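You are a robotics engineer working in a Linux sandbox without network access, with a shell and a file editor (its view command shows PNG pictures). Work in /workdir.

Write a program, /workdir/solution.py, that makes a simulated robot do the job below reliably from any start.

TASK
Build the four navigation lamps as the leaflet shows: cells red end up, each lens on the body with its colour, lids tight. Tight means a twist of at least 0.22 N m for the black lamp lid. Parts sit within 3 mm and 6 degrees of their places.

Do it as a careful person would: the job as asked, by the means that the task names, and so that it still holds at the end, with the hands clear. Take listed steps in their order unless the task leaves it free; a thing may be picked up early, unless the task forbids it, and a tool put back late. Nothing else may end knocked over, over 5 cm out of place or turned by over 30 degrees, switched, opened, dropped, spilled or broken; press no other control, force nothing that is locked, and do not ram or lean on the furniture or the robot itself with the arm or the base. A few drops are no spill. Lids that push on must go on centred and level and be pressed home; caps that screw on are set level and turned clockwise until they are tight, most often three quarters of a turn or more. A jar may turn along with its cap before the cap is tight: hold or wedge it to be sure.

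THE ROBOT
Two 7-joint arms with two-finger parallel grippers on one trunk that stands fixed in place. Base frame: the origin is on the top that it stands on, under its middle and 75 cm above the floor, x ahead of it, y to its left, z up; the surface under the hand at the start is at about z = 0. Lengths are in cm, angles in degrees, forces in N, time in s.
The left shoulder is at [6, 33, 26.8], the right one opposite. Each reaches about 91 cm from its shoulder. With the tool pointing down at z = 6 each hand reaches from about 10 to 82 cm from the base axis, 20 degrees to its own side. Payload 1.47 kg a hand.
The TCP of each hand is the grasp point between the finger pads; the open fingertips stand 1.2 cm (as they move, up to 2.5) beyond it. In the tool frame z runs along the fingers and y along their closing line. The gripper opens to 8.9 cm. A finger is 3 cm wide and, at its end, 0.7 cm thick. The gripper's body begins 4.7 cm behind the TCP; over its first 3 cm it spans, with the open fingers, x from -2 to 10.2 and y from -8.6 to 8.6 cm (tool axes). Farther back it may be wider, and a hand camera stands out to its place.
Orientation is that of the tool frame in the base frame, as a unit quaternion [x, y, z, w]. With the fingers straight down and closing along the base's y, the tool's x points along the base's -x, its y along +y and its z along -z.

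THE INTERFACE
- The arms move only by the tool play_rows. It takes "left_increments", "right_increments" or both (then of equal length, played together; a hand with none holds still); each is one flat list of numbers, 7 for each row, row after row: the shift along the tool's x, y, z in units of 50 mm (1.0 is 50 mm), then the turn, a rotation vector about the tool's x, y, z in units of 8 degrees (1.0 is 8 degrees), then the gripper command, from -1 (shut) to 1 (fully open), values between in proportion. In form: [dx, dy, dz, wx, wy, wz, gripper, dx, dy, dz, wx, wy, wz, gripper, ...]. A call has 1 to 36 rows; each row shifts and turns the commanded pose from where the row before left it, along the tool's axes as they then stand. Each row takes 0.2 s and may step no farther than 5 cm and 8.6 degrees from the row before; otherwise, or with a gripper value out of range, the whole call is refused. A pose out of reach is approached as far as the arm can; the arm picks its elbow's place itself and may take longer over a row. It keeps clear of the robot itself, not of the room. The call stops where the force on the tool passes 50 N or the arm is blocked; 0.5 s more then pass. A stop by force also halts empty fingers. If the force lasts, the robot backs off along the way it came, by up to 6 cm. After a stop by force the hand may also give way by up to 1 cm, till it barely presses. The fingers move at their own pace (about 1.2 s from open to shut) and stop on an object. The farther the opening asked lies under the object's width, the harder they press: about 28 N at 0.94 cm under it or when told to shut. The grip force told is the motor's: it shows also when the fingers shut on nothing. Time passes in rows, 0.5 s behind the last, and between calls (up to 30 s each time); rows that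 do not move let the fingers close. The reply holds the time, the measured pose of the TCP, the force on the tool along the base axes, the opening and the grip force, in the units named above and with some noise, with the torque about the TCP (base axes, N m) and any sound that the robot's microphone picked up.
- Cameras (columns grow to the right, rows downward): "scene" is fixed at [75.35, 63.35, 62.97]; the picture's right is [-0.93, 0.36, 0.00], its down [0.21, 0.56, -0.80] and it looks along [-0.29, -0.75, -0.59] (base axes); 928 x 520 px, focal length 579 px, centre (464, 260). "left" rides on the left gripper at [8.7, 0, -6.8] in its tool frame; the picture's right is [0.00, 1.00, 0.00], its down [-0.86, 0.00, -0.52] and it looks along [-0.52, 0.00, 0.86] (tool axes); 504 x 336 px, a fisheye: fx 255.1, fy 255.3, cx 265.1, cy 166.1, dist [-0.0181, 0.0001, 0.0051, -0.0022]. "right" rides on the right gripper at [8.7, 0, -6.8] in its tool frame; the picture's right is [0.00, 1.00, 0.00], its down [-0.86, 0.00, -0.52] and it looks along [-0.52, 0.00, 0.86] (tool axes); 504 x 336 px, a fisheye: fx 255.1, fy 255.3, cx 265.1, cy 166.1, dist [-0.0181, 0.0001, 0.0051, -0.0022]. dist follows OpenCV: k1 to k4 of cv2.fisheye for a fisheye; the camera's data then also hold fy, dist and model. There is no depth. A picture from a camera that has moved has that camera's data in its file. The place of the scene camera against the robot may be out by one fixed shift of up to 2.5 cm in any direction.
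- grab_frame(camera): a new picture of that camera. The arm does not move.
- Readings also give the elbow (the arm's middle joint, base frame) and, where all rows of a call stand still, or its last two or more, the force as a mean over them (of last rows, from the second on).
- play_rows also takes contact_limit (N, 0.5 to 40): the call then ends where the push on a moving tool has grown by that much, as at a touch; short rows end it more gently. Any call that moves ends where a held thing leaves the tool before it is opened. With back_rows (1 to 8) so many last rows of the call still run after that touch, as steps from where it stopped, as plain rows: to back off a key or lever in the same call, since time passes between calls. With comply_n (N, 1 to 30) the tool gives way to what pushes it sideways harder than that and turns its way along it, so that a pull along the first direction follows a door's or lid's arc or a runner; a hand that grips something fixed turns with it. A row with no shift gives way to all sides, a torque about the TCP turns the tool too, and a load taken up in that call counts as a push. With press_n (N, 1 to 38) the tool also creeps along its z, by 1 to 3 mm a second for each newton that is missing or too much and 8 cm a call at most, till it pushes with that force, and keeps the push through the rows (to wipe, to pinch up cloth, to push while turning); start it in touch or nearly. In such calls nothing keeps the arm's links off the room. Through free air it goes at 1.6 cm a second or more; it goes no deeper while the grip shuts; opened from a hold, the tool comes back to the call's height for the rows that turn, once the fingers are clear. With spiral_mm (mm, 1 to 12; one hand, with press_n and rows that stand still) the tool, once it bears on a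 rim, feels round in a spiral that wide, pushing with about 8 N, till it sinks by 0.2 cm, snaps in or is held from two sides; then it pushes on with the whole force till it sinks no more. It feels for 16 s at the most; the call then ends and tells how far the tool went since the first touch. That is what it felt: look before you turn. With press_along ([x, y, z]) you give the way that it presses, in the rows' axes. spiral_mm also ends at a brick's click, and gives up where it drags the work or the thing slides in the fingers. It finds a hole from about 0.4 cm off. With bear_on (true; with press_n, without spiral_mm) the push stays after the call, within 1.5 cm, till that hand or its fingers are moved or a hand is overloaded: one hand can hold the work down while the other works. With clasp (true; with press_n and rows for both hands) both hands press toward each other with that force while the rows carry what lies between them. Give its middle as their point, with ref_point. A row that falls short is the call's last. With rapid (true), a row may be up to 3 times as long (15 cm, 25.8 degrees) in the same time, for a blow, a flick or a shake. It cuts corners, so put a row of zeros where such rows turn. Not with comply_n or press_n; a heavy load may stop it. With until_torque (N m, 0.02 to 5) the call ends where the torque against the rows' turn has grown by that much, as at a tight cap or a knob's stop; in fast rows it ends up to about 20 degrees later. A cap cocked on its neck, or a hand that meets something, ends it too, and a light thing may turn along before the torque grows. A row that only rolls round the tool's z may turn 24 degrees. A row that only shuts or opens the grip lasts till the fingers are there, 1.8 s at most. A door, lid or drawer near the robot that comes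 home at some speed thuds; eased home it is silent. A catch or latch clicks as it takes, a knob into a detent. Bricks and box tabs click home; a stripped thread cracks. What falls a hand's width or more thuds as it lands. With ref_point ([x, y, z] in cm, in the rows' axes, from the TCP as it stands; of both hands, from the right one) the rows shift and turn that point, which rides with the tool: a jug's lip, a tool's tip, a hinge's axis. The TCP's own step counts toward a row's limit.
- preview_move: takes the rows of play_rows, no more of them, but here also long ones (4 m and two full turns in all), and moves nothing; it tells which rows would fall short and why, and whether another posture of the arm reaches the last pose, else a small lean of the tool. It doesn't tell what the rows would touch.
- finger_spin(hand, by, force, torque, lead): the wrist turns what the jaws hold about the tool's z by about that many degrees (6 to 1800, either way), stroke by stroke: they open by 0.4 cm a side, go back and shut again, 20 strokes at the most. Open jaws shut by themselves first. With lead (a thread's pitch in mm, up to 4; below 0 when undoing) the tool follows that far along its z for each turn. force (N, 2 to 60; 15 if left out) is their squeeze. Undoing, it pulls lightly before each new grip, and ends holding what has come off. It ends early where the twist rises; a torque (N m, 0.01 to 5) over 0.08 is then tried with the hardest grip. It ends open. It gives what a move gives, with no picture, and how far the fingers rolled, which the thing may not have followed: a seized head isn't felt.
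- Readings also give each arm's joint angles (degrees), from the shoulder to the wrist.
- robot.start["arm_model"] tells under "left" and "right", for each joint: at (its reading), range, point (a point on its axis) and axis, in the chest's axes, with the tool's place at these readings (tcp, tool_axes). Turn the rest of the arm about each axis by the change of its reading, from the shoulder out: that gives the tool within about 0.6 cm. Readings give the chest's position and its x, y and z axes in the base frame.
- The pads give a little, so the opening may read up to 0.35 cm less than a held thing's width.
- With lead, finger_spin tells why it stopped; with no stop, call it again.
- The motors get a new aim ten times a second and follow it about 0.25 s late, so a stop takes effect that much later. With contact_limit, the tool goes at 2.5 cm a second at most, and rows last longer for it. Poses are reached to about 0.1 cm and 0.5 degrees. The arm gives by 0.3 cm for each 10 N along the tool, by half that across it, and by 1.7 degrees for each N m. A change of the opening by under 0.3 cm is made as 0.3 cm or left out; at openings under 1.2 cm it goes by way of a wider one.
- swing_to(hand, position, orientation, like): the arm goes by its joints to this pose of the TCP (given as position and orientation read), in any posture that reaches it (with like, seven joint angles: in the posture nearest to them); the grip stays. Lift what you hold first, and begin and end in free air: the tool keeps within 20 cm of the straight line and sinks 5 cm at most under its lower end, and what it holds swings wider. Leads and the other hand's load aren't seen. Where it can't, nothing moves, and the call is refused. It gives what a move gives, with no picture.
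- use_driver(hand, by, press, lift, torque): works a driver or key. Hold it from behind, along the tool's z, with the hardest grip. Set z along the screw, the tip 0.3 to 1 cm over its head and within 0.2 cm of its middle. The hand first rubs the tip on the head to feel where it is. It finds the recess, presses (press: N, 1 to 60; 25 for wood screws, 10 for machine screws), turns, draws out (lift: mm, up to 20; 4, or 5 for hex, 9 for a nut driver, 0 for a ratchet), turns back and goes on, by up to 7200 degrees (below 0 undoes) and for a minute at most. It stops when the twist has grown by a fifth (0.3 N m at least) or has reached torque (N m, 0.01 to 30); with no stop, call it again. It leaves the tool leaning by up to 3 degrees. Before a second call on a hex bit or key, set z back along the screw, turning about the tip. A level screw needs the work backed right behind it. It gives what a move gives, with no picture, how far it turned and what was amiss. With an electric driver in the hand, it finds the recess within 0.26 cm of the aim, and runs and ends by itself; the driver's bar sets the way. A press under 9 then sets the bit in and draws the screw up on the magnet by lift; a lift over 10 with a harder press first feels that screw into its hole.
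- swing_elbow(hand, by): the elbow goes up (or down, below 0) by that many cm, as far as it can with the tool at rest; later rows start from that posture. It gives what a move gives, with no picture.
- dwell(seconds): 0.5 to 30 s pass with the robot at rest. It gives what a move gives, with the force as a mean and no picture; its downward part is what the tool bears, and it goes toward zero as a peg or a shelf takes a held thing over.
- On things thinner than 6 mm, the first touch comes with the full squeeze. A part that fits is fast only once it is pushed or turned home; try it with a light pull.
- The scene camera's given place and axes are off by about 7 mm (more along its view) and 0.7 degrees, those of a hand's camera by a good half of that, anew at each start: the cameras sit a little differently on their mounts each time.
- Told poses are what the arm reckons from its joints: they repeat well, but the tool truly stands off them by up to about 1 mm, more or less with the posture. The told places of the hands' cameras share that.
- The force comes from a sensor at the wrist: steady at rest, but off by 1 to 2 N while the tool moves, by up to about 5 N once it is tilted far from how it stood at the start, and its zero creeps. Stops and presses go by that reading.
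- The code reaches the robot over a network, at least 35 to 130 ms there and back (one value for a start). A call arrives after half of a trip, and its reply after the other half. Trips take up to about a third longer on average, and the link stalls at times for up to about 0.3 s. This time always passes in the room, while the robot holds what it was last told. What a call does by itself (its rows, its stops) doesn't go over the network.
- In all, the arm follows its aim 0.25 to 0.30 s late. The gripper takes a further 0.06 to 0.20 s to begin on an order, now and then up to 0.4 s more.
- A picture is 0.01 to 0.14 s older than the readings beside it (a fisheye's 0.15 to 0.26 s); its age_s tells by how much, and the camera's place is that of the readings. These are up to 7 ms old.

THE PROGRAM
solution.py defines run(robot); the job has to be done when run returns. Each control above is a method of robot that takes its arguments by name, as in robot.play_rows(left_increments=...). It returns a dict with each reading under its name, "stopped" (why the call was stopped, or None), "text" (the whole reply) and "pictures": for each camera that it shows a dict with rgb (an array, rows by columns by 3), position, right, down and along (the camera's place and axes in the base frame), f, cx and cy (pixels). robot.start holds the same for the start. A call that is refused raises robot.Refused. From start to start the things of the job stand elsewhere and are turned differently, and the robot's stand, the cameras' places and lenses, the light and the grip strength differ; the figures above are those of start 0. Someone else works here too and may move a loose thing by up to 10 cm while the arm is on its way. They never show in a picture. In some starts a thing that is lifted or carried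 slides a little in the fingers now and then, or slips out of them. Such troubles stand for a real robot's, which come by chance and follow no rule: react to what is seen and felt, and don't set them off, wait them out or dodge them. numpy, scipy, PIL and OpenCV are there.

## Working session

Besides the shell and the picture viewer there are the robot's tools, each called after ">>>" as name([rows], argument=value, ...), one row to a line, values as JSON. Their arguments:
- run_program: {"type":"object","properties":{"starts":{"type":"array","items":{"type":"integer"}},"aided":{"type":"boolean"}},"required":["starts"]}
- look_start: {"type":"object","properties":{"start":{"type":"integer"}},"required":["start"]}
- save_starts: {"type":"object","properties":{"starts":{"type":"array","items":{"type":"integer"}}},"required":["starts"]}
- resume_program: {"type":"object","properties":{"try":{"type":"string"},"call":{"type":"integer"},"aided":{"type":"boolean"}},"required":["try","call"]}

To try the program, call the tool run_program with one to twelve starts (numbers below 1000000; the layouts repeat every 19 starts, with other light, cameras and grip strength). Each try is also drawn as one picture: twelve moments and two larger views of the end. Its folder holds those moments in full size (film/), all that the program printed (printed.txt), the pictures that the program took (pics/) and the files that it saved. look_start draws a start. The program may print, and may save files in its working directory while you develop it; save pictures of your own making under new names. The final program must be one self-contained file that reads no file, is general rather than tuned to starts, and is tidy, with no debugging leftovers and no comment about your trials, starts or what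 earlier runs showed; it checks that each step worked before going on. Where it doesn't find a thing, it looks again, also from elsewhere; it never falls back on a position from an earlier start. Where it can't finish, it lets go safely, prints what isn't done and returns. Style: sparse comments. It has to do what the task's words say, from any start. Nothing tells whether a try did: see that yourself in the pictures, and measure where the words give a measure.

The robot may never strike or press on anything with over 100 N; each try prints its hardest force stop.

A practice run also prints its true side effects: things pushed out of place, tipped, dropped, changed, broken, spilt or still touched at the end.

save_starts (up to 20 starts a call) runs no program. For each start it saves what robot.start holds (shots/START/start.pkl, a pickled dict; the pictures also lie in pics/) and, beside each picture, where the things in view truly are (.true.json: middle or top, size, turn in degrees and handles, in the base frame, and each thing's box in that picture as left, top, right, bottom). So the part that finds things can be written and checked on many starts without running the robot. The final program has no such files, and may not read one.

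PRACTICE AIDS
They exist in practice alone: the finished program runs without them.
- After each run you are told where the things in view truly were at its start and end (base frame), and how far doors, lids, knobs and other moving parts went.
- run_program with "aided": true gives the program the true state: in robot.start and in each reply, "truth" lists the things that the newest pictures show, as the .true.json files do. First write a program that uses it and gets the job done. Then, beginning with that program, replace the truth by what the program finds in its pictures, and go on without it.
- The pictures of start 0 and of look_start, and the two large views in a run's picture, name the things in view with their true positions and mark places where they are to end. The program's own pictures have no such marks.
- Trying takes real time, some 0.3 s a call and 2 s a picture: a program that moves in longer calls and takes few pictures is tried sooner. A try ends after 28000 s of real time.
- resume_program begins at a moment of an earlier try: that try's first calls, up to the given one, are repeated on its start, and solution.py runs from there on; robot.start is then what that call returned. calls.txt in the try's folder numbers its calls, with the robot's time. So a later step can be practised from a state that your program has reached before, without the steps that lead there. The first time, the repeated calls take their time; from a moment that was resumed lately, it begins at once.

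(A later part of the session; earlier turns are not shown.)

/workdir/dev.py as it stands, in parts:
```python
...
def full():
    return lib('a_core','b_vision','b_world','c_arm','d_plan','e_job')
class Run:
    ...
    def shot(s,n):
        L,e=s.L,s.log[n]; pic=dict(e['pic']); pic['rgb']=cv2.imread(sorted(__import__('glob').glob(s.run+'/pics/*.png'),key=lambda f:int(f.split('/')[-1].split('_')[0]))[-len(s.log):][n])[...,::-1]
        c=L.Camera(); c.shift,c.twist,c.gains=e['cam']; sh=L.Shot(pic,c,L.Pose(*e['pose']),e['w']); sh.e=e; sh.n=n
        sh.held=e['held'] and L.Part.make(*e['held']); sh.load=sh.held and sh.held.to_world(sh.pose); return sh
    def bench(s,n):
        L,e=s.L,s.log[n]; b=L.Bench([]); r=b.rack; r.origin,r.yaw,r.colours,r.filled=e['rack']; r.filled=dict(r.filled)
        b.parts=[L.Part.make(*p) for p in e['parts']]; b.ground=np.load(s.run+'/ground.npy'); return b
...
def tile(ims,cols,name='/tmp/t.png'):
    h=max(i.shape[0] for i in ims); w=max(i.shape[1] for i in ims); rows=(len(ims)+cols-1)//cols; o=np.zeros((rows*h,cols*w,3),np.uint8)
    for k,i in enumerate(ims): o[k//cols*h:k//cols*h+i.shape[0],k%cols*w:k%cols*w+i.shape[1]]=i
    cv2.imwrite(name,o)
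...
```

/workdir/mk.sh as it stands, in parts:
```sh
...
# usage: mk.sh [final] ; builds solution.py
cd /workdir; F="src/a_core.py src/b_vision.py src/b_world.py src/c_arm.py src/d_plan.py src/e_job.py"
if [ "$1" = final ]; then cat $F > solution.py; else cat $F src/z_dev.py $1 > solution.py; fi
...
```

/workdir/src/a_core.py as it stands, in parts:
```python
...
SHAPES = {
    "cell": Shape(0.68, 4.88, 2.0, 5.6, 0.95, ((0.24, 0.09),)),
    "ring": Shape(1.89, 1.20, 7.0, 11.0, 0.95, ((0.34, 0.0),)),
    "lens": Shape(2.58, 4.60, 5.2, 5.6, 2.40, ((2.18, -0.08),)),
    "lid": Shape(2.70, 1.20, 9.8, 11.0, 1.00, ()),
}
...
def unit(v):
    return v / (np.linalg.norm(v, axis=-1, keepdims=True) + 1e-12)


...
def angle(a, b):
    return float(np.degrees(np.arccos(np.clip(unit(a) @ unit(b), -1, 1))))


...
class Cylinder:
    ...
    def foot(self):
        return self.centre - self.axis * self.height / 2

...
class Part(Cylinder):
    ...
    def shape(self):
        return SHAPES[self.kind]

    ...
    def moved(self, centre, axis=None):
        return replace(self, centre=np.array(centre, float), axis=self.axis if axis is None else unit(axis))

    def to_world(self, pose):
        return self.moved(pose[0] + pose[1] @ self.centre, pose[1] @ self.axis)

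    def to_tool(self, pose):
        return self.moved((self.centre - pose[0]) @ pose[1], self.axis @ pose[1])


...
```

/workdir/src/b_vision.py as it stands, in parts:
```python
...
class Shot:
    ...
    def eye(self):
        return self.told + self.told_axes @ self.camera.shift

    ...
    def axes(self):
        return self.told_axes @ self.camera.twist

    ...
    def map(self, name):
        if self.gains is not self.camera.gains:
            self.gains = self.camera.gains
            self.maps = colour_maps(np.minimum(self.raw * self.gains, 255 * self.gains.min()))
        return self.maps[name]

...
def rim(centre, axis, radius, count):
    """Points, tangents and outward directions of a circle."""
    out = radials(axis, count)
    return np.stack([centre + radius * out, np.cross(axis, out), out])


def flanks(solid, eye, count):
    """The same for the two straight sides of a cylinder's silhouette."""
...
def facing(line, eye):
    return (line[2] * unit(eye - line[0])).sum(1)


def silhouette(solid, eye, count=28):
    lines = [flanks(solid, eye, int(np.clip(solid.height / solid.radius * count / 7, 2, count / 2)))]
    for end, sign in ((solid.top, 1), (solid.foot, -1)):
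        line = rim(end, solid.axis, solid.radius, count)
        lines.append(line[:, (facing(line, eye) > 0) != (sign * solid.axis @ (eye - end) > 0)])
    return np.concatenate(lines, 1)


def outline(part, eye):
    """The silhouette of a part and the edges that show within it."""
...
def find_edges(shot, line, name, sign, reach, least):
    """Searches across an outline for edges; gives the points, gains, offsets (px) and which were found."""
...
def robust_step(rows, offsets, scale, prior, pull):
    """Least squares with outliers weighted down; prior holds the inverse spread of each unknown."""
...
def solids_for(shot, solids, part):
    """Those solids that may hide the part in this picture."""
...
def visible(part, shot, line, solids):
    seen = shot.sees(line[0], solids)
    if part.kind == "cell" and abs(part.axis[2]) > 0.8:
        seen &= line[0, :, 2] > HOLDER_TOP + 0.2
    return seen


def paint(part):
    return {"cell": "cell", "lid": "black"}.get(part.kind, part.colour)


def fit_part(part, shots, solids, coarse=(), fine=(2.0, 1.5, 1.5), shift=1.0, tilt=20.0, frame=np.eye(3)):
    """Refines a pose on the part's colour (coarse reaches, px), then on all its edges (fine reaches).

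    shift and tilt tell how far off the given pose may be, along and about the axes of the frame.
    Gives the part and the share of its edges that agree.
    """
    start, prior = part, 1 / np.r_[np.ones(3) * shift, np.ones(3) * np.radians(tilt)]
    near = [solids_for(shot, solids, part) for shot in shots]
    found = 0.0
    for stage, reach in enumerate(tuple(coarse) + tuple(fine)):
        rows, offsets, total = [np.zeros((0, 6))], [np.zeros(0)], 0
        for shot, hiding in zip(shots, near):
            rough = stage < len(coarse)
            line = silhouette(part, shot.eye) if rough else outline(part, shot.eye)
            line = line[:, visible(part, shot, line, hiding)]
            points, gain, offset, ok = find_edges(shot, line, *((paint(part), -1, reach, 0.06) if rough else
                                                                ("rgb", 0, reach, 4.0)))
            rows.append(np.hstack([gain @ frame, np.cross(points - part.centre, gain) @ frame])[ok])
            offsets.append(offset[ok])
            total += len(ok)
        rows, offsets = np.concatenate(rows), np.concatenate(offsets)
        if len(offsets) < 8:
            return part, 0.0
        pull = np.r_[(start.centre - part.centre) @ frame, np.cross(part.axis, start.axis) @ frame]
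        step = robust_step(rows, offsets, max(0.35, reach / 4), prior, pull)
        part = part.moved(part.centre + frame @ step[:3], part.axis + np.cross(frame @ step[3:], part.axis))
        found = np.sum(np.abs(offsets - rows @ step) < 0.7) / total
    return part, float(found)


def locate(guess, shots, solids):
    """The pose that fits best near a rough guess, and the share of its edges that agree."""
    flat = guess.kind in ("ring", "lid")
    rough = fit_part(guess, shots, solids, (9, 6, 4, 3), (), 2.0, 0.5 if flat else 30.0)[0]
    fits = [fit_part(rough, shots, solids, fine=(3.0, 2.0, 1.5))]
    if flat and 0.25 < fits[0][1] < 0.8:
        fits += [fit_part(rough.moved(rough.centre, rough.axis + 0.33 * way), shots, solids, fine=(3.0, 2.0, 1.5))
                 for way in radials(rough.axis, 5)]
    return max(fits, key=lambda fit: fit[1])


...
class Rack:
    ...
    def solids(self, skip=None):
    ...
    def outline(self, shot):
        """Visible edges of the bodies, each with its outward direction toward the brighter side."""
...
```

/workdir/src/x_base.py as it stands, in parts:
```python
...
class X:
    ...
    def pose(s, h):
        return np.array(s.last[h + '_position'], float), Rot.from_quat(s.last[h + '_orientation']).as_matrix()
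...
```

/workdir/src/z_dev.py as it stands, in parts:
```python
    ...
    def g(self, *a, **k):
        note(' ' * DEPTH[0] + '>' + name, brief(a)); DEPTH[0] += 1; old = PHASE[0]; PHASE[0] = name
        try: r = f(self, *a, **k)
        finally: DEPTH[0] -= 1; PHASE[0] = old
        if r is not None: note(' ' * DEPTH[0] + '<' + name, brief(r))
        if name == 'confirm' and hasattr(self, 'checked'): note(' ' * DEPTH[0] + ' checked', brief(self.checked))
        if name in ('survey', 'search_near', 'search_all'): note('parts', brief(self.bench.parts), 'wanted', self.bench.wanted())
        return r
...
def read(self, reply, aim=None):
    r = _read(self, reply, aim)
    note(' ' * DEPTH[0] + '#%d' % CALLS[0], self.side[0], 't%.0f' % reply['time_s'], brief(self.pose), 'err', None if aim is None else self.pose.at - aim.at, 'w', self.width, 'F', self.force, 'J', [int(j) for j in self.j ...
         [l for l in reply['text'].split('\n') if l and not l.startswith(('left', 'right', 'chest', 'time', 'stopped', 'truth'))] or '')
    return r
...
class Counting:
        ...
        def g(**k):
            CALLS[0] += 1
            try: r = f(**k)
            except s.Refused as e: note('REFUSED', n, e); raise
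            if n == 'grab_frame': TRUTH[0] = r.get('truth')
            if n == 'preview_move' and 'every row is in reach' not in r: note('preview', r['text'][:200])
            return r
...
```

```bash
cd /workdir && cat > shape_t.py <<'E'
import sys,re; from dev import *
L=full()
def samples(runs,kind):
    for run in runs:
        R=Run(L,run); g=R.log
        for n in range(3,len(g)):
            if g[n]['held'] and g[n]['held'][0]==kind and not g[n-1]['held'] and g[n]['tag']=='insert' and g[n-3]['tag']=='take':
                sh=[R.shot(k) for k in range(n-3,n+1)]; b=R.bench(n)
                yield run,n,sh,b
def groups(p,eye,S):
    """S: dict of shape params; returns list of (name,line)"""
    out=[]; ax=p.axis; f=p.foot; cnt=32 if p.kind=='cell' else 48
    out.append(('side',L.flanks(L.Cylinder(p.centre,ax,S['side_r'],p.height),eye,8)))
    t=L.rim(f+S['top_z']*ax,ax,S['top_r'],cnt); fa=L.facing(t,eye)
    out.append(('top',t[:,fa<-.1]))
    if p.kind!='cell': t=L.rim(f+S['near_z']*ax,ax,S['near_r'],cnt); out.append(('near',t[:,L.facing(t,eye)>.1]))
    t=L.rim(f+S['foot_z']*ax,ax,S['foot_r'],cnt); out.append(('foot',t[:,L.facing(t,eye)>.1]))
    out.append(('mark',L.rim(f+S['mark_z']*ax,ax,S['mark_r'],cnt if S['mark_r']>1 else 12)))
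    if p.kind=='cell': t=L.rim(f+S['near_z']*ax,ax,S['near_r'],cnt); out.append(('near',t[:,L.facing(t,eye)>.2]))
    return out
kind=sys.argv[1]; sh_=L.SHAPES[kind]; r,h=sh_.radius,sh_.height; mk=sh_.marks[0] if sh_.marks else (2.4,0.0)
S=dict(side_r=r,top_r=r,top_z=h,near_r=r,near_z=h if kind!='cell' else 3.7,foot_r=r,foot_z=0.,mark_r=mk[0],mark_z=h+mk[1]); K=list(S)
D=[]
for run,n,sh,b in samples(sys.argv[2:],kind):
    held=sh[3].held; w=held.to_world(sh[2].pose)
    pw=min(Run(L,run).bench(n-1).parts,key=lambda q:np.linalg.norm(q.centre-w.centre))
    if L.angle(pw.axis,L.UP)>3: continue
    sh[3].load=None; D.append([run,n,sh,b,pw,np.zeros(3)])
for it,reach in enumerate((3,2.5,2,1.5,1.5)):
    N=len(D); rows=[];offs=[];tags=[]
    for i,(run,n,sh,b,pw,e) in enumerate(D):
        for k,s in enumerate(sh):
            p=pw; T=np.eye(3); F=s.pose.axes
            if k==3:
                q=pw.to_tool(sh[2].pose); q=q.moved(q.centre*(1,0,1)+(0,e[0],0),q.axis+(e[2],e[1],0)); p=q.to_world(s.pose); T=F@sh[2].pose.axes.T
            for name,line in groups(p,s.eye,S):
                if not line.shape[1]: continue
                line=line[:,L.visible(p,s,line,b.solids())]
                pts,gain,off,ok=L.find_edges(s,line,'rgb',0,reach,4.)
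                for j in np.flatnonzero(ok):
                    a=np.zeros(len(K)+6*N); g=gain[j]; a[K.index(name+'_r')]=g@line[2,j]
                    if name+'_z' in K: a[K.index(name+'_z')]=g@p.axis
                    o=len(K)+6*i; d=g@T
                    if k==3:
                        y=sh[2].pose.axes[:,1]; d=d-(d@y)*y; a[o+3]=g@F[:,1]; l=(pts[j]-p.centre)@p.axis; a[o+4]=g@F[:,1]*l; a[o+5]=g@F[:,0]*l-(g@p.axis)*((pts[j]-p.centre)@F[:,0])
                    a[o:o+3]=d; rows.append(a); offs.append(off[j]); tags.append((name,k==3,i))
    rows=np.array(rows); offs=np.array(offs)
    prior=np.r_[np.full(len(K),2.),np.tile([1,1,60,5,20,200],N)]; pull=np.zeros(len(prior))
    for i,d in enumerate(D): pull[len(K)+6*i+2]=(0 if d[4].foot[2]<.45 else .9)-d[4].foot[2]
    st=L.robust_step(rows,offs,max(.35,reach/4),prior,pull)
    for j,k in enumerate(K): S[k]+=st[j]
    for i,d in enumerate(D): o=len(K)+6*i; d[4]=d[4].moved(d[4].centre+st[o:o+3],L.UP); d[5]=d[5]+st[o+3:o+6]
res=offs-rows@st
print(kind,N,{k:round(v,3) for k,v in S.items()})
for name in 'side top near foot mark'.split():
    print(' ',name,[(int(m.sum()),round(float(np.median(res[m])),2),round(float(np.mean(np.abs(res[m])<.7)),2)) for hand in (False,True) for m in [np.array([t[0]==name and t[1]==hand for t in tags])] if m.any()])
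E
for k in cell ring lens lid; do python shape_t.py $k 014_start0 014_start1 014_start2 | sed 's/np.float64//g'; done
```

```text
cell 24 {'side_r': (0.685), 'top_r': (0.634), 'top_z': (4.957), 'near_r': (0.711), 'near_z': (3.701), 'foot_r': (0.685), 'foot_z': (0.063), 'mark_r': (0.25), 'mark_z': (5.004)}
  side [(706, -0.04, 0.89), (348, 0.09, 0.69)]
  top [(1075, -0.09, 0.6), (368, 0.01, 0.73)]
  near [(767, 0.01, 0.89), (282, 0.0, 0.9)]
  foot [(318, -0.0, 0.93)]
  mark [(864, 0.0, 0.92), (288, 0.0, 0.92)]
ring 11 {'side_r': (1.87), 'top_r': (1.852), 'top_z': (1.337), 'near_r': (1.884), 'near_z': (1.269), 'foot_r': (1.912), 'foot_z': (0.127), 'mark_r': (0.346), 'mark_z': (1.218)}
  side [(491, 0.05, 0.71), (140, -0.35, 0.48)]
  top [(804, 0.03, 0.91), (259, -0.12, 0.77)]
  near [(566, 0.05, 0.82), (187, -0.08, 0.71)]
  foot [(451, 0.08, 0.82), (175, -0.11, 0.82)]
  mark [(394, 0.04, 0.87), (124, -0.0, 0.86)]
lens 12 {'side_r': (2.587), 'top_r': (2.592), 'top_z': (4.624), 'near_r': (2.595), 'near_z': (4.6), 'foot_r': (2.571), 'foot_z': (-0.034), 'mark_r': (2.187), 'mark_z': (4.491)}
  side [(568, -0.0, 0.89), (188, -0.02, 0.82)]
  top [(931, 0.06, 0.96), (282, -0.29, 0.69)]
  near [(575, 0.01, 0.83), (205, 0.03, 0.97)]
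  foot [(554, -0.03, 0.91), (177, 0.19, 0.82)]
  mark [(1586, 0.06, 0.82), (539, -0.09, 0.77)]
lid 11 {'side_r': (2.702), 'top_r': (2.67), 'top_z': (1.339), 'near_r': (2.622), 'near_z': (1.201), 'foot_r': (2.69), 'foot_z': (0.085), 'mark_r': (2.393), 'mark_z': (1.362)}
  side [(502, 0.08, 0.81), (137, -0.23, 0.59)]
  top [(848, -0.0, 0.92), (233, -0.01, 0.57)]
  near [(510, -0.01, 0.68), (116, -0.05, 0.55)]
  foot [(523, 0.03, 0.92), (160, -0.26, 0.5)]
  mark [(1056, 0.01, 0.8), (337, -0.09, 0.64)]
```

```bash
cd /workdir && python - <<'E'
s=open('src/b_vision.py').read()
a=s.index('def fit_part('); b=s.index('def locate(')
s=s[:a]+'''def fit_part(start, shots, solids, coarse=(), fine=(2.0, 1.5, 1.5), shift=1.0, tilt=20.0, frame=np.eye(3), pivot=None):
    """Refines a pose on the part's colour (coarse reaches, px), then on all its edges (fine reaches).

    shift and tilt tell how far off the given pose may be, along the frame's axes and about them at the pivot.
    Gives the part and the share of its edges that agree.
    """
    prior = 1 / np.r_[np.ones(3) * shift, np.ones(3) * np.radians(tilt)]
    pivot = start.centre if pivot is None else pivot
    near = [solids_for(shot, solids, start) for shot in shots]
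    part, change, found = start, np.zeros(6), 0.0
    for stage, reach in enumerate(tuple(coarse) + tuple(fine)):
        rough = stage < len(coarse)
        search = (paint(part), -1, reach, 0.06) if rough else ("rgb", 0, reach, 4.0)
        rows, offsets, total = [np.zeros((0, 6))], [np.zeros(0)], 0
        for shot, hiding in zip(shots, near):
            line = silhouette(part, shot.eye) if rough else outline(part, shot.eye)
            points, gain, offset, ok = find_edges(shot, line[:, visible(part, shot, line, hiding)], *search)
            lever = points - pivot - frame @ change[:3]
            rows.append(np.hstack([gain @ frame, np.cross(lever, gain) @ frame])[ok])
            offsets.append(offset[ok])
            total += len(ok)
        rows, offsets = np.concatenate(rows), np.concatenate(offsets)
        if len(offsets) < 8:
            return part, 0.0
        step = robust_step(rows, offsets, max(0.35, reach / 4), prior, -change)
        change = change + step
        spin = cv2.Rodrigues(frame @ change[3:])[0]
        part = start.moved(pivot + frame @ change[:3] + spin @ (start.centre - pivot), spin @ start.axis)
        found = np.sum(np.abs(offsets - rows @ step) < 0.7) / total
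    return part, float(found)


'''+s[b:]
open('src/b_vision.py','w').write(s)
E
cat > hold_t.py <<'E'
import sys,time; from dev import *
L=full()
import dataclasses
if len(sys.argv)>1 and sys.argv[1]=='m':
    L.SHAPES['lid']=L.SHAPES['lid']._replace(marks=((2.39,0.08),)); sys.argv.pop(1)
kinds=sys.argv[1].split(',')
for run in sys.argv[2:]:
    R=Run(L,run); g=R.log
    for n in range(3,len(g)):
        if g[n]['held'] and not g[n-1]['held'] and g[n]['held'][0] in kinds:
            s=R.shot(n); b=R.bench(n); was=s.load; s.load=None; y=s.pose.axes[:,1]; y=L.unit(y*(1,1,0)); F=np.c_[np.cross(y,L.UP),y,L.UP]; so=b.solids()
            pv=was.top-was.axis*was.shape.bite/2
            def f(g_,sh,ti,fine=(3.,2.,1.5,1.5)): return L.fit_part(g_,[s],so,(),fine,sh,ti,F,pv)
            t0=f(was,(.02,.06,.03),(.6,.3,.01))
            t1=max((f(was.moved(was.centre-d*L.UP),(.02,.06,.3),(.6,.3,.01)) for d in (0,.2,.4,.6,.8)),key=lambda x:x[1])
            t2=max((f(was.moved(was.centre-d*L.UP),(.02,.06,.3),(.6,5,.01)) for d in (0,.2,.4,.6,.8)),key=lambda x:x[1])
            t3=max((f(was.moved(was.centre-d*L.UP),(.5,.06,.3),(.6,5,.01)) for d in (0,.2,.4,.6,.8)),key=lambda x:x[1])
            def sh(t): p,a=t; d=(p.foot-was.foot)@F; return '%5.2f %5.2f %5.2f %4.1f|%.2f'%(*d,np.degrees((p.axis-was.axis)@F[:,0]),a)
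            print(run[-1],n,was.kind[:3],'  '.join(map(sh,(t0,t1,t2,t3))))
E
python hold_t.py cell,ring,lens,lid 014_start0 014_start1 014_start2 | sort -k3,3 -s | awk 'NR%2==0 || $3=="lid"'; python hold_t.py m lid 014_start0 014_start1 014_start2
```

```text
0 30 cel  0.01  0.07 -0.00 -0.1|0.70   0.01  0.07 -0.00 -0.1|0.69   0.03  0.07 -0.01 -0.5|0.70  -0.05  0.07  0.13 -1.3|0.73
0 44 cel  0.01  0.03 -0.00 -0.1|0.63   0.01  0.03 -0.01 -0.1|0.64   0.05  0.04 -0.02 -0.7|0.69  -0.05  0.04  0.16 -1.9|0.71
0 54 cel  0.00 -0.01 -0.00 -0.0|0.81   0.00 -0.01 -0.01 -0.0|0.81   0.02 -0.01 -0.01 -0.2|0.81   0.00 -0.01  0.02 -0.4|0.83
0 65 cel  0.01 -0.02  0.00 -0.1|0.62   0.01 -0.02  0.01 -0.1|0.62   0.03 -0.03 -0.00 -0.3|0.65  -0.03 -0.02  0.09 -0.9|0.71
1 30 cel -0.00  0.01 -0.00  0.0|0.69  -0.00  0.01 -0.01  0.0|0.73  -0.07  0.01 -0.01  0.9|0.73  -0.19  0.00  0.08  1.1|0.78
1 39 cel  0.01 -0.07  0.02 -0.1|0.81   0.01 -0.07  0.04 -0.1|0.83   0.02 -0.07  0.04 -0.3|0.83  -0.01 -0.07  0.10 -0.6|0.83
1 50 cel  0.03 -0.11  0.04 -0.1|0.71   0.01 -0.11  0.11 -0.1|0.81   0.03 -0.11  0.11 -0.4|0.83  -0.03 -0.11  0.22 -0.9|0.80
1 61 cel  0.01 -0.05  0.01 -0.0|0.77   0.00 -0.05  0.02 -0.0|0.77   0.02 -0.05  0.02 -0.2|0.77  -0.01 -0.05  0.07 -0.6|0.80
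2 25 cel  0.01 -0.05  0.01 -0.1|0.75   0.01 -0.05  0.03 -0.1|0.74   0.03 -0.05  0.03 -0.3|0.77  -0.03 -0.05  0.13 -0.9|0.81
2 36 cel -0.00 -0.04 -0.01 -0.1|0.70   0.01 -0.04 -0.03 -0.1|0.73   0.02 -0.04 -0.03 -0.3|0.70  -0.03 -0.04  0.06 -0.8|0.75
2 46 cel -0.01  0.03 -0.02  0.0|0.74  -0.00  0.03 -0.05 -0.0|0.74   0.00  0.03 -0.05 -0.1|0.74  -0.09  0.03  0.12 -1.1|0.84
2 58 cel  0.01 -0.16  0.02 -0.0|0.79   0.00 -0.16  0.04 -0.0|0.79   0.01 -0.16  0.04 -0.2|0.79  -0.05 -0.17  0.15 -0.8|0.84
0 104 len -0.04  0.04 -0.05 -0.2|0.74  -0.02  0.03 -0.08 -0.2|0.66  -0.00  0.04 -0.07 -0.5|0.64  -0.11  0.03  0.00 -0.2|0.89
0 114 len -0.02  0.02 -0.04 -0.2|0.79  -0.01  0.03 -0.06 -0.2|0.75   0.01  0.03 -0.06 -0.4|0.73  -0.06  0.02 -0.02 -0.2|0.84
1 93 len -0.03 -0.02 -0.05  0.1|0.39   0.02 -0.02 -0.39 -0.2|0.66  -0.03 -0.03 -0.37  1.3|0.75   0.02 -0.02 -0.42  1.2|0.88
1 105 len -0.01 -0.01 -0.01 -0.2|0.81  -0.00 -0.01 -0.02 -0.2|0.81   0.00 -0.01 -0.01 -0.3|0.84  -0.02 -0.01  0.01 -0.4|0.89
2 91 len  0.01 -0.04 -0.00 -0.1|0.88   0.01 -0.04 -0.01 -0.1|0.88   0.02 -0.03 -0.01 -0.2|0.88   0.02 -0.03 -0.02 -0.2|0.88
2 101 len -0.02  0.07 -0.02 -0.0|0.84  -0.01  0.07 -0.03 -0.0|0.83  -0.01  0.07 -0.03 -0.0|0.83  -0.03  0.07 -0.00 -0.0|0.85
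0 124 lid  0.02  0.05  0.03 -0.0|0.40   0.01  0.02  0.06  0.1|0.44  -0.02  0.02  0.12  1.9|0.52   0.19  0.05 -0.09 -0.7|0.83
0 130 lid -0.01  0.02 -0.01 -0.1|0.44   0.00  0.01 -0.21  0.1|0.56   0.03  0.01 -0.08 -2.7|0.72  -0.06  0.01  0.00 -1.8|0.73
0 136 lid -0.01  0.01 -0.01 -0.1|0.52  -0.01  0.01 -0.02 -0.1|0.54   0.02  0.01 -0.06 -1.7|0.72  -0.04  0.01 -0.01 -1.0|0.74
0 141 lid -0.00  0.03  0.00 -0.1|0.44   0.01  0.03 -0.18  0.1|0.58   0.03  0.03 -0.05 -2.7|0.72  -0.02  0.03 -0.01 -2.2|0.76
1 115 lid  0.01  0.01  0.02 -0.0|0.76   0.01  0.01  0.03 -0.0|0.74   0.01  0.01  0.03 -0.1|0.74   0.13  0.04 -0.09 -1.8|0.81
1 120 lid  0.01  0.01  0.01  0.0|0.81   0.01  0.01  0.01  0.0|0.83   0.00  0.01  0.02  0.2|0.83   0.09  0.00 -0.07 -0.8|0.76
1 125 lid  0.02 -0.02  0.03 -0.0|0.69   0.01 -0.02  0.05  0.0|0.70   0.00 -0.02  0.06  0.4|0.72   0.13 -0.02 -0.06 -1.3|0.78
1 130 lid  0.01  0.02  0.01 -0.0|0.70   0.00  0.02  0.03 -0.0|0.69   0.00  0.02  0.03 -0.0|0.69   0.05  0.02 -0.03 -0.5|0.69
2 111 lid  0.01  0.02  0.02 -0.1|0.31   0.00  0.03  0.10  0.0|0.44  -0.03 -0.01  0.17  2.5|0.50   0.22 -0.03 -0.09 -0.6|0.69
2 117 lid  0.02 -0.03  0.04 -0.0|0.65   0.01 -0.03  0.08  0.0|0.62  -0.00 -0.03  0.09  0.5|0.65   0.12 -0.05 -0.05 -1.3|0.75
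2 122 lid  0.03 -0.03  0.06 -0.1|0.33   0.01 -0.05  0.14  0.0|0.67   0.00 -0.05  0.14  0.2|0.70   0.13 -0.06  0.00 -1.6|0.72
2 127 lid  0.02 -0.00  0.02 -0.1|0.74   0.01  0.00  0.05 -0.0|0.78   0.01  0.00  0.04 -0.2|0.78   0.09 -0.00 -0.04 -1.4|0.81
0 76 rin  0.01  0.02  0.01 -0.1|0.69   0.00  0.03  0.02 -0.1|0.72   0.01  0.03  0.02 -0.8|0.75   0.08  0.03 -0.04 -1.3|0.78
0 94 rin  0.01  0.04  0.02 -0.1|0.64   0.00  0.04  0.04 -0.1|0.69  -0.01  0.04 -0.01  1.3|0.67   0.06  0.04  0.02 -1.0|0.72
1 71 rin -0.03  0.07 -0.09 -0.2|0.64  -0.01  0.07 -0.14 -0.1|0.68   0.01  0.08 -0.13 -1.0|0.73  -0.08  0.08 -0.07 -0.4|0.75
1 83 rin  0.03  0.01  0.04  0.0|0.60   0.01  0.01  0.07  0.0|0.57   0.01  0.01  0.07  0.2|0.59   0.16  0.03 -0.08 -1.1|0.72
2 70 rin  0.01  0.01  0.01 -0.0|0.73   0.01  0.01  0.02 -0.1|0.75   0.02  0.01  0.02 -0.7|0.75   0.12  0.02 -0.09 -1.2|0.81
2 80 rin  0.00 -0.03 -0.00 -0.1|0.72   0.01 -0.03 -0.01 -0.0|0.72   0.01 -0.03 -0.01 -0.4|0.72   0.08 -0.02 -0.08 -0.8|0.76
0 124 lid  0.02  0.03  0.03 -0.0|0.34   0.01  0.03  0.07  0.1|0.34   0.04  0.03 -0.03 -3.0|0.42   0.23  0.05 -0.17 -4.5|0.51
0 130 lid -0.02  0.02 -0.03 -0.1|0.53  -0.01  0.02 -0.05 -0.2|0.50   0.02  0.01 -0.08 -2.1|0.62  -0.08  0.01  0.00 -1.2|0.74
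0 136 lid -0.03  0.00 -0.02 -0.3|0.66  -0.02  0.00 -0.04 -0.3|0.68   0.01  0.00 -0.05 -1.3|0.66  -0.06 -0.00  0.02 -0.7|0.69
0 141 lid -0.01  0.05 -0.01 -0.1|0.53  -0.01  0.05 -0.02 -0.2|0.52   0.02  0.04 -0.05 -2.2|0.63  -0.03  0.04 -0.01 -1.6|0.64
1 115 lid  0.02  0.03  0.01  0.0|0.77   0.01  0.03  0.02  0.0|0.77   0.01  0.02  0.02  0.2|0.75   0.08  0.03 -0.04 -0.5|0.80
1 120 lid  0.01  0.01 -0.00  0.0|0.55   0.01  0.01 -0.00  0.0|0.55   0.00  0.01  0.00  0.3|0.60   0.11  0.01 -0.09 -0.8|0.60
1 125 lid  0.03 -0.02  0.03  0.1|0.68   0.02 -0.02  0.04  0.1|0.64   0.01 -0.02  0.05  0.5|0.66   0.09 -0.02 -0.03 -0.4|0.71
1 130 lid  0.01  0.02  0.01  0.0|0.59   0.01  0.02  0.01  0.1|0.59   0.00  0.02  0.01  0.3|0.58   0.04  0.02 -0.02 -0.0|0.57
2 111 lid  0.03 -0.03  0.04  0.0|0.42   0.02 -0.03  0.09  0.2|0.39  -0.01 -0.02  0.12  1.5|0.51   0.20 -0.03 -0.08 -0.3|0.74
2 117 lid  0.02 -0.04  0.03 -0.0|0.49   0.01 -0.04  0.06  0.0|0.47   0.00 -0.04  0.06  0.2|0.48   0.13 -0.05 -0.07 -1.5|0.56
2 122 lid  0.04 -0.06  0.07  0.0|0.66   0.01 -0.06  0.12  0.1|0.66   0.01 -0.06  0.13  0.2|0.69   0.09 -0.06  0.05 -0.5|0.68
2 127 lid  0.02 -0.01  0.02 -0.0|0.70   0.01 -0.01  0.03  0.0|0.74   0.01 -0.01  0.03  0.1|0.74   0.06 -0.01 -0.01 -0.5|0.75
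```

```bash
cd /workdir && cat mk.sh && wc -l src/*.py && cat src/a_core.py
```

```text
#!/bin/sh
# usage: mk.sh [final] ; builds solution.py
cd /workdir; F="src/a_core.py src/b_vision.py src/b_world.py src/c_arm.py src/d_plan.py src/e_job.py"
if [ "$1" = final ]; then cat $F > solution.py; else cat $F src/z_dev.py $1 > solution.py; fi
python -c "import solution" && rm -rf __pycache__
  188 src/a_core.py
  419 src/b_vision.py
  177 src/b_world.py
  138 src/c_arm.py
  164 src/d_plan.py
  393 src/e_job.py
   20 src/x1.py
   23 src/x2.py
   14 src/x3.py
   44 src/x4.py
   31 src/x5.py
   20 src/x6.py
   23 src/x7.py
   35 src/x8.py
   45 src/x_base.py
   81 src/z_dev.py
 1815 total
"""Builds the four navigation lamps in the leaflet's order: cells, LED rings, lenses, lids.

Lengths are in cm and angles in degrees. Everything is located with the hand cameras, by fitting
the outlines of cylinders to the pictures; each camera's mount is calibrated on the lamp rack.
"""
import heapq
import itertools
from collections import namedtuple
from dataclasses import dataclass, replace
from functools import lru_cache

import cv2
import numpy as np
from scipy.ndimage import gaussian_filter1d, maximum_filter
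from scipy.spatial.transform import Rotation

UP = np.array([0.0, 0.0, 1.0])
COLOURS = ("red", "green", "yellow", "white")

# seat: height of its foot in the lamp; entry: height at which its foot first meets the lamp;
# bite: how far below its top the fingertips take it; marks: circles on its top (radius, rise).
Shape = namedtuple("Shape", "radius height seat entry bite marks")
SHAPES = {
    "cell": Shape(0.68, 4.88, 2.0, 5.6, 0.95, ((0.24, 0.09),)),
    "ring": Shape(1.89, 1.20, 7.0, 11.0, 0.95, ((0.34, 0.0),)),
    "lens": Shape(2.58, 4.60, 5.2, 5.6, 2.40, ((2.18, -0.08),)),
    "lid": Shape(2.70, 1.20, 9.8, 11.0, 1.00, ()),
}
STOCK = [("lens", colour, 1) for colour in COLOURS] + [("lid", "black", 4), ("ring", "white", 4), ("cell", "blue", 8)]
CELL_RED_FROM = 3.7
BOARD_TOP, HOLDER_TOP, PLATE_TOP = 0.9, 2.4, 1.0

HOLDER_PITCH, HOLDER_RIM = 5.0, 2.6
LEAFLET_SLOPE, LEAFLET_TOP = 1.8, 27.0
STEP = 0.25
GRID = np.stack(np.meshgrid(np.arange(10, 86, STEP), np.arange(-66, 66, STEP), [0.0], indexing="ij"), -1)[:, :, 0]


def unit(v):
    return v / (np.linalg.norm(v, axis=-1, keepdims=True) + 1e-12)


def turn(axis, degrees):
    return cv2.Rodrigues(unit(np.asarray(axis, float)) * np.radians(degrees))[0]


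def angle(a, b):
    return float(np.degrees(np.arccos(np.clip(unit(a) @ unit(b), -1, 1))))


def tipping(a, b):
    """The least rotation that takes direction a to direction b."""
    axis = np.cross(a, b)
    return turn(axis if np.linalg.norm(axis) > 1e-9 else across(a)[0], angle(a, b))


def across(axis):
    u = unit(np.cross(axis, UP if abs(axis[2]) < 0.9 else (0.0, 1.0, 0.0)))
    return u, np.cross(axis, u)


def heading(degrees):
    return np.array([np.cos(np.radians(degrees)), np.sin(np.radians(degrees)), 0.0])


def ramp(x, low, high):
    return np.clip((x - low) / (high - low), 0, 1)


def radials(axis, count):
    u, v = across(axis)
    t = (np.arange(count) + 0.5) * 2 * np.pi / count
    return np.outer(np.cos(t), u) + np.outer(np.sin(t), v)


@dataclass
class Cylinder:
    centre: np.ndarray
    axis: np.ndarray
    radius: float
    height: float

    @property
    def top(self):
        return self.centre + self.axis * self.height / 2

    @property
    def foot(self):
        return self.centre - self.axis * self.height / 2

    @property
    def drop(self):
        """How far it reaches below its centre."""
        up = min(1.0, abs(self.axis[2]))
        return up * self.height / 2 + np.sqrt(1 - up * up) * self.radius

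    def rims(self, count=20):
        out = self.radius * radials(self.axis, count)
        return np.concatenate([self.foot + out, self.top + out])

    def distance(self, points):
        d = points - self.centre
        along = d @ self.axis
        out = np.sqrt(np.maximum((d * d).sum(-1) - along ** 2, 0)) - self.radius
        past = np.abs(along) - self.height / 2
        return np.hypot(np.maximum(out, 0), np.maximum(past, 0)) + np.minimum(np.maximum(out, past), 0)

    def hides(self, points, eye, margin):
        o, d = points - self.centre, eye - points
        oa, da = o @ self.axis, d @ self.axis + 1e-9
        a = (d * d).sum(-1) - da ** 2 + 1e-9
        b = (o * d).sum(-1) - oa * da
        disc = b * b - a * ((o * o).sum(-1) - oa ** 2 - (self.radius + margin) ** 2)
        root = np.sqrt(np.maximum(disc, 0))
        half = self.height / 2 + margin
        t0, t1 = (-half - oa) / da, (half - oa) / da
        enter = np.maximum(np.maximum((-b - root) / a, np.minimum(t0, t1)), 0)
        leave = np.minimum(np.minimum((-b + root) / a, np.maximum(t0, t1)), 1)
        return (disc > 0) & (enter < leave)


def column(xy, radius, z0, z1):
    return Cylinder(np.array([xy[0], xy[1], (z0 + z1) / 2]), UP, radius, z1 - z0)


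@dataclass(eq=False)
class Part(Cylinder):
    """A loose part; its axis points to the end that is up in the finished lamp."""
    kind: str
    colour: str
    __eq__, __hash__ = object.__eq__, object.__hash__

    @staticmethod
    def make(kind, colour, centre, axis=UP):
        shape = SHAPES[kind]
        return Part(np.array(centre, float), np.array(axis, float), shape.radius, shape.height, kind, colour)

    @property
    def shape(self):
        return SHAPES[self.kind]

    @property
    def name(self):
        return f"{self.colour} lens" if self.kind == "lens" else self.kind

    def moved(self, centre, axis=None):
        return replace(self, centre=np.array(centre, float), axis=self.axis if axis is None else unit(axis))

    def to_world(self, pose):
        return self.moved(pose[0] + pose[1] @ self.centre, pose[1] @ self.axis)

    def to_tool(self, pose):
        return self.moved((self.centre - pose[0]) @ pose[1], self.axis @ pose[1])


def fingertip(opening):
    """How far the fingertips stand beyond the TCP: the fingers swing on 5.5 cm links."""
    return float(np.sqrt(5.5 ** 2 - (opening / 2 - 0.9) ** 2) - 3.0)


def finger_boxes(opening):
    """Boxes (low corner, high corner) round both fingers, in the tool frame."""
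    t, y = fingertip(opening), opening / 2
    one = np.array([[[-1.5, y, t - 1.4], [1.5, y + 0.75, t]],
                    [[-1.5, y, t - 4.0], [1.5, y + 1.2, t - 1.4]],
                    [[-1.6, y + 0.1, t - 6.2], [1.6, y + 2.6, t - 3.9]],
                    [[-1.2, y + 1.0, -8.5], [1.2, y + 4.2, t - 5.6]]])
    return np.concatenate([one, np.sort(one * (1, -1, 1), axis=1)])


HAND_BOXES = np.array([[[-2.1, -4.5, -8.0], [2.1, 4.5, -4.7]],
                       [[-3.8, -5.0, -15.0], [3.8, 5.0, -8.0]],
                       [[-5.9, -1.9, -11.8], [-3.8, 1.9, -7.4]],
                       [[7.0, -1.7, -9.2], [10.6, 1.7, -4.7]],
                       [[3.8, -0.8, -13.5], [8.0, 0.8, -8.5]],
                       [[-4.6, -4.6, -29.0], [4.6, 4.6, -15.0]]])


@lru_cache(maxsize=None)
def hand_points(opening):
    """Points all over the outside of the hand, in the tool frame."""
    points = []
    for boxes, gap in ((finger_boxes(opening), 0.6), (HAND_BOXES + [[-0.4], [0.4]], 1.4)):
        for low, high in boxes:
            lattice = np.meshgrid(*[np.linspace(a, b, int((b - a) / gap) + 2) for a, b in zip(low, high)])
            lattice = np.stack(lattice, -1).reshape(-1, 3)
            points.append(lattice[((lattice == low) | (lattice == high)).any(1)])
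    return np.concatenate(points)
```

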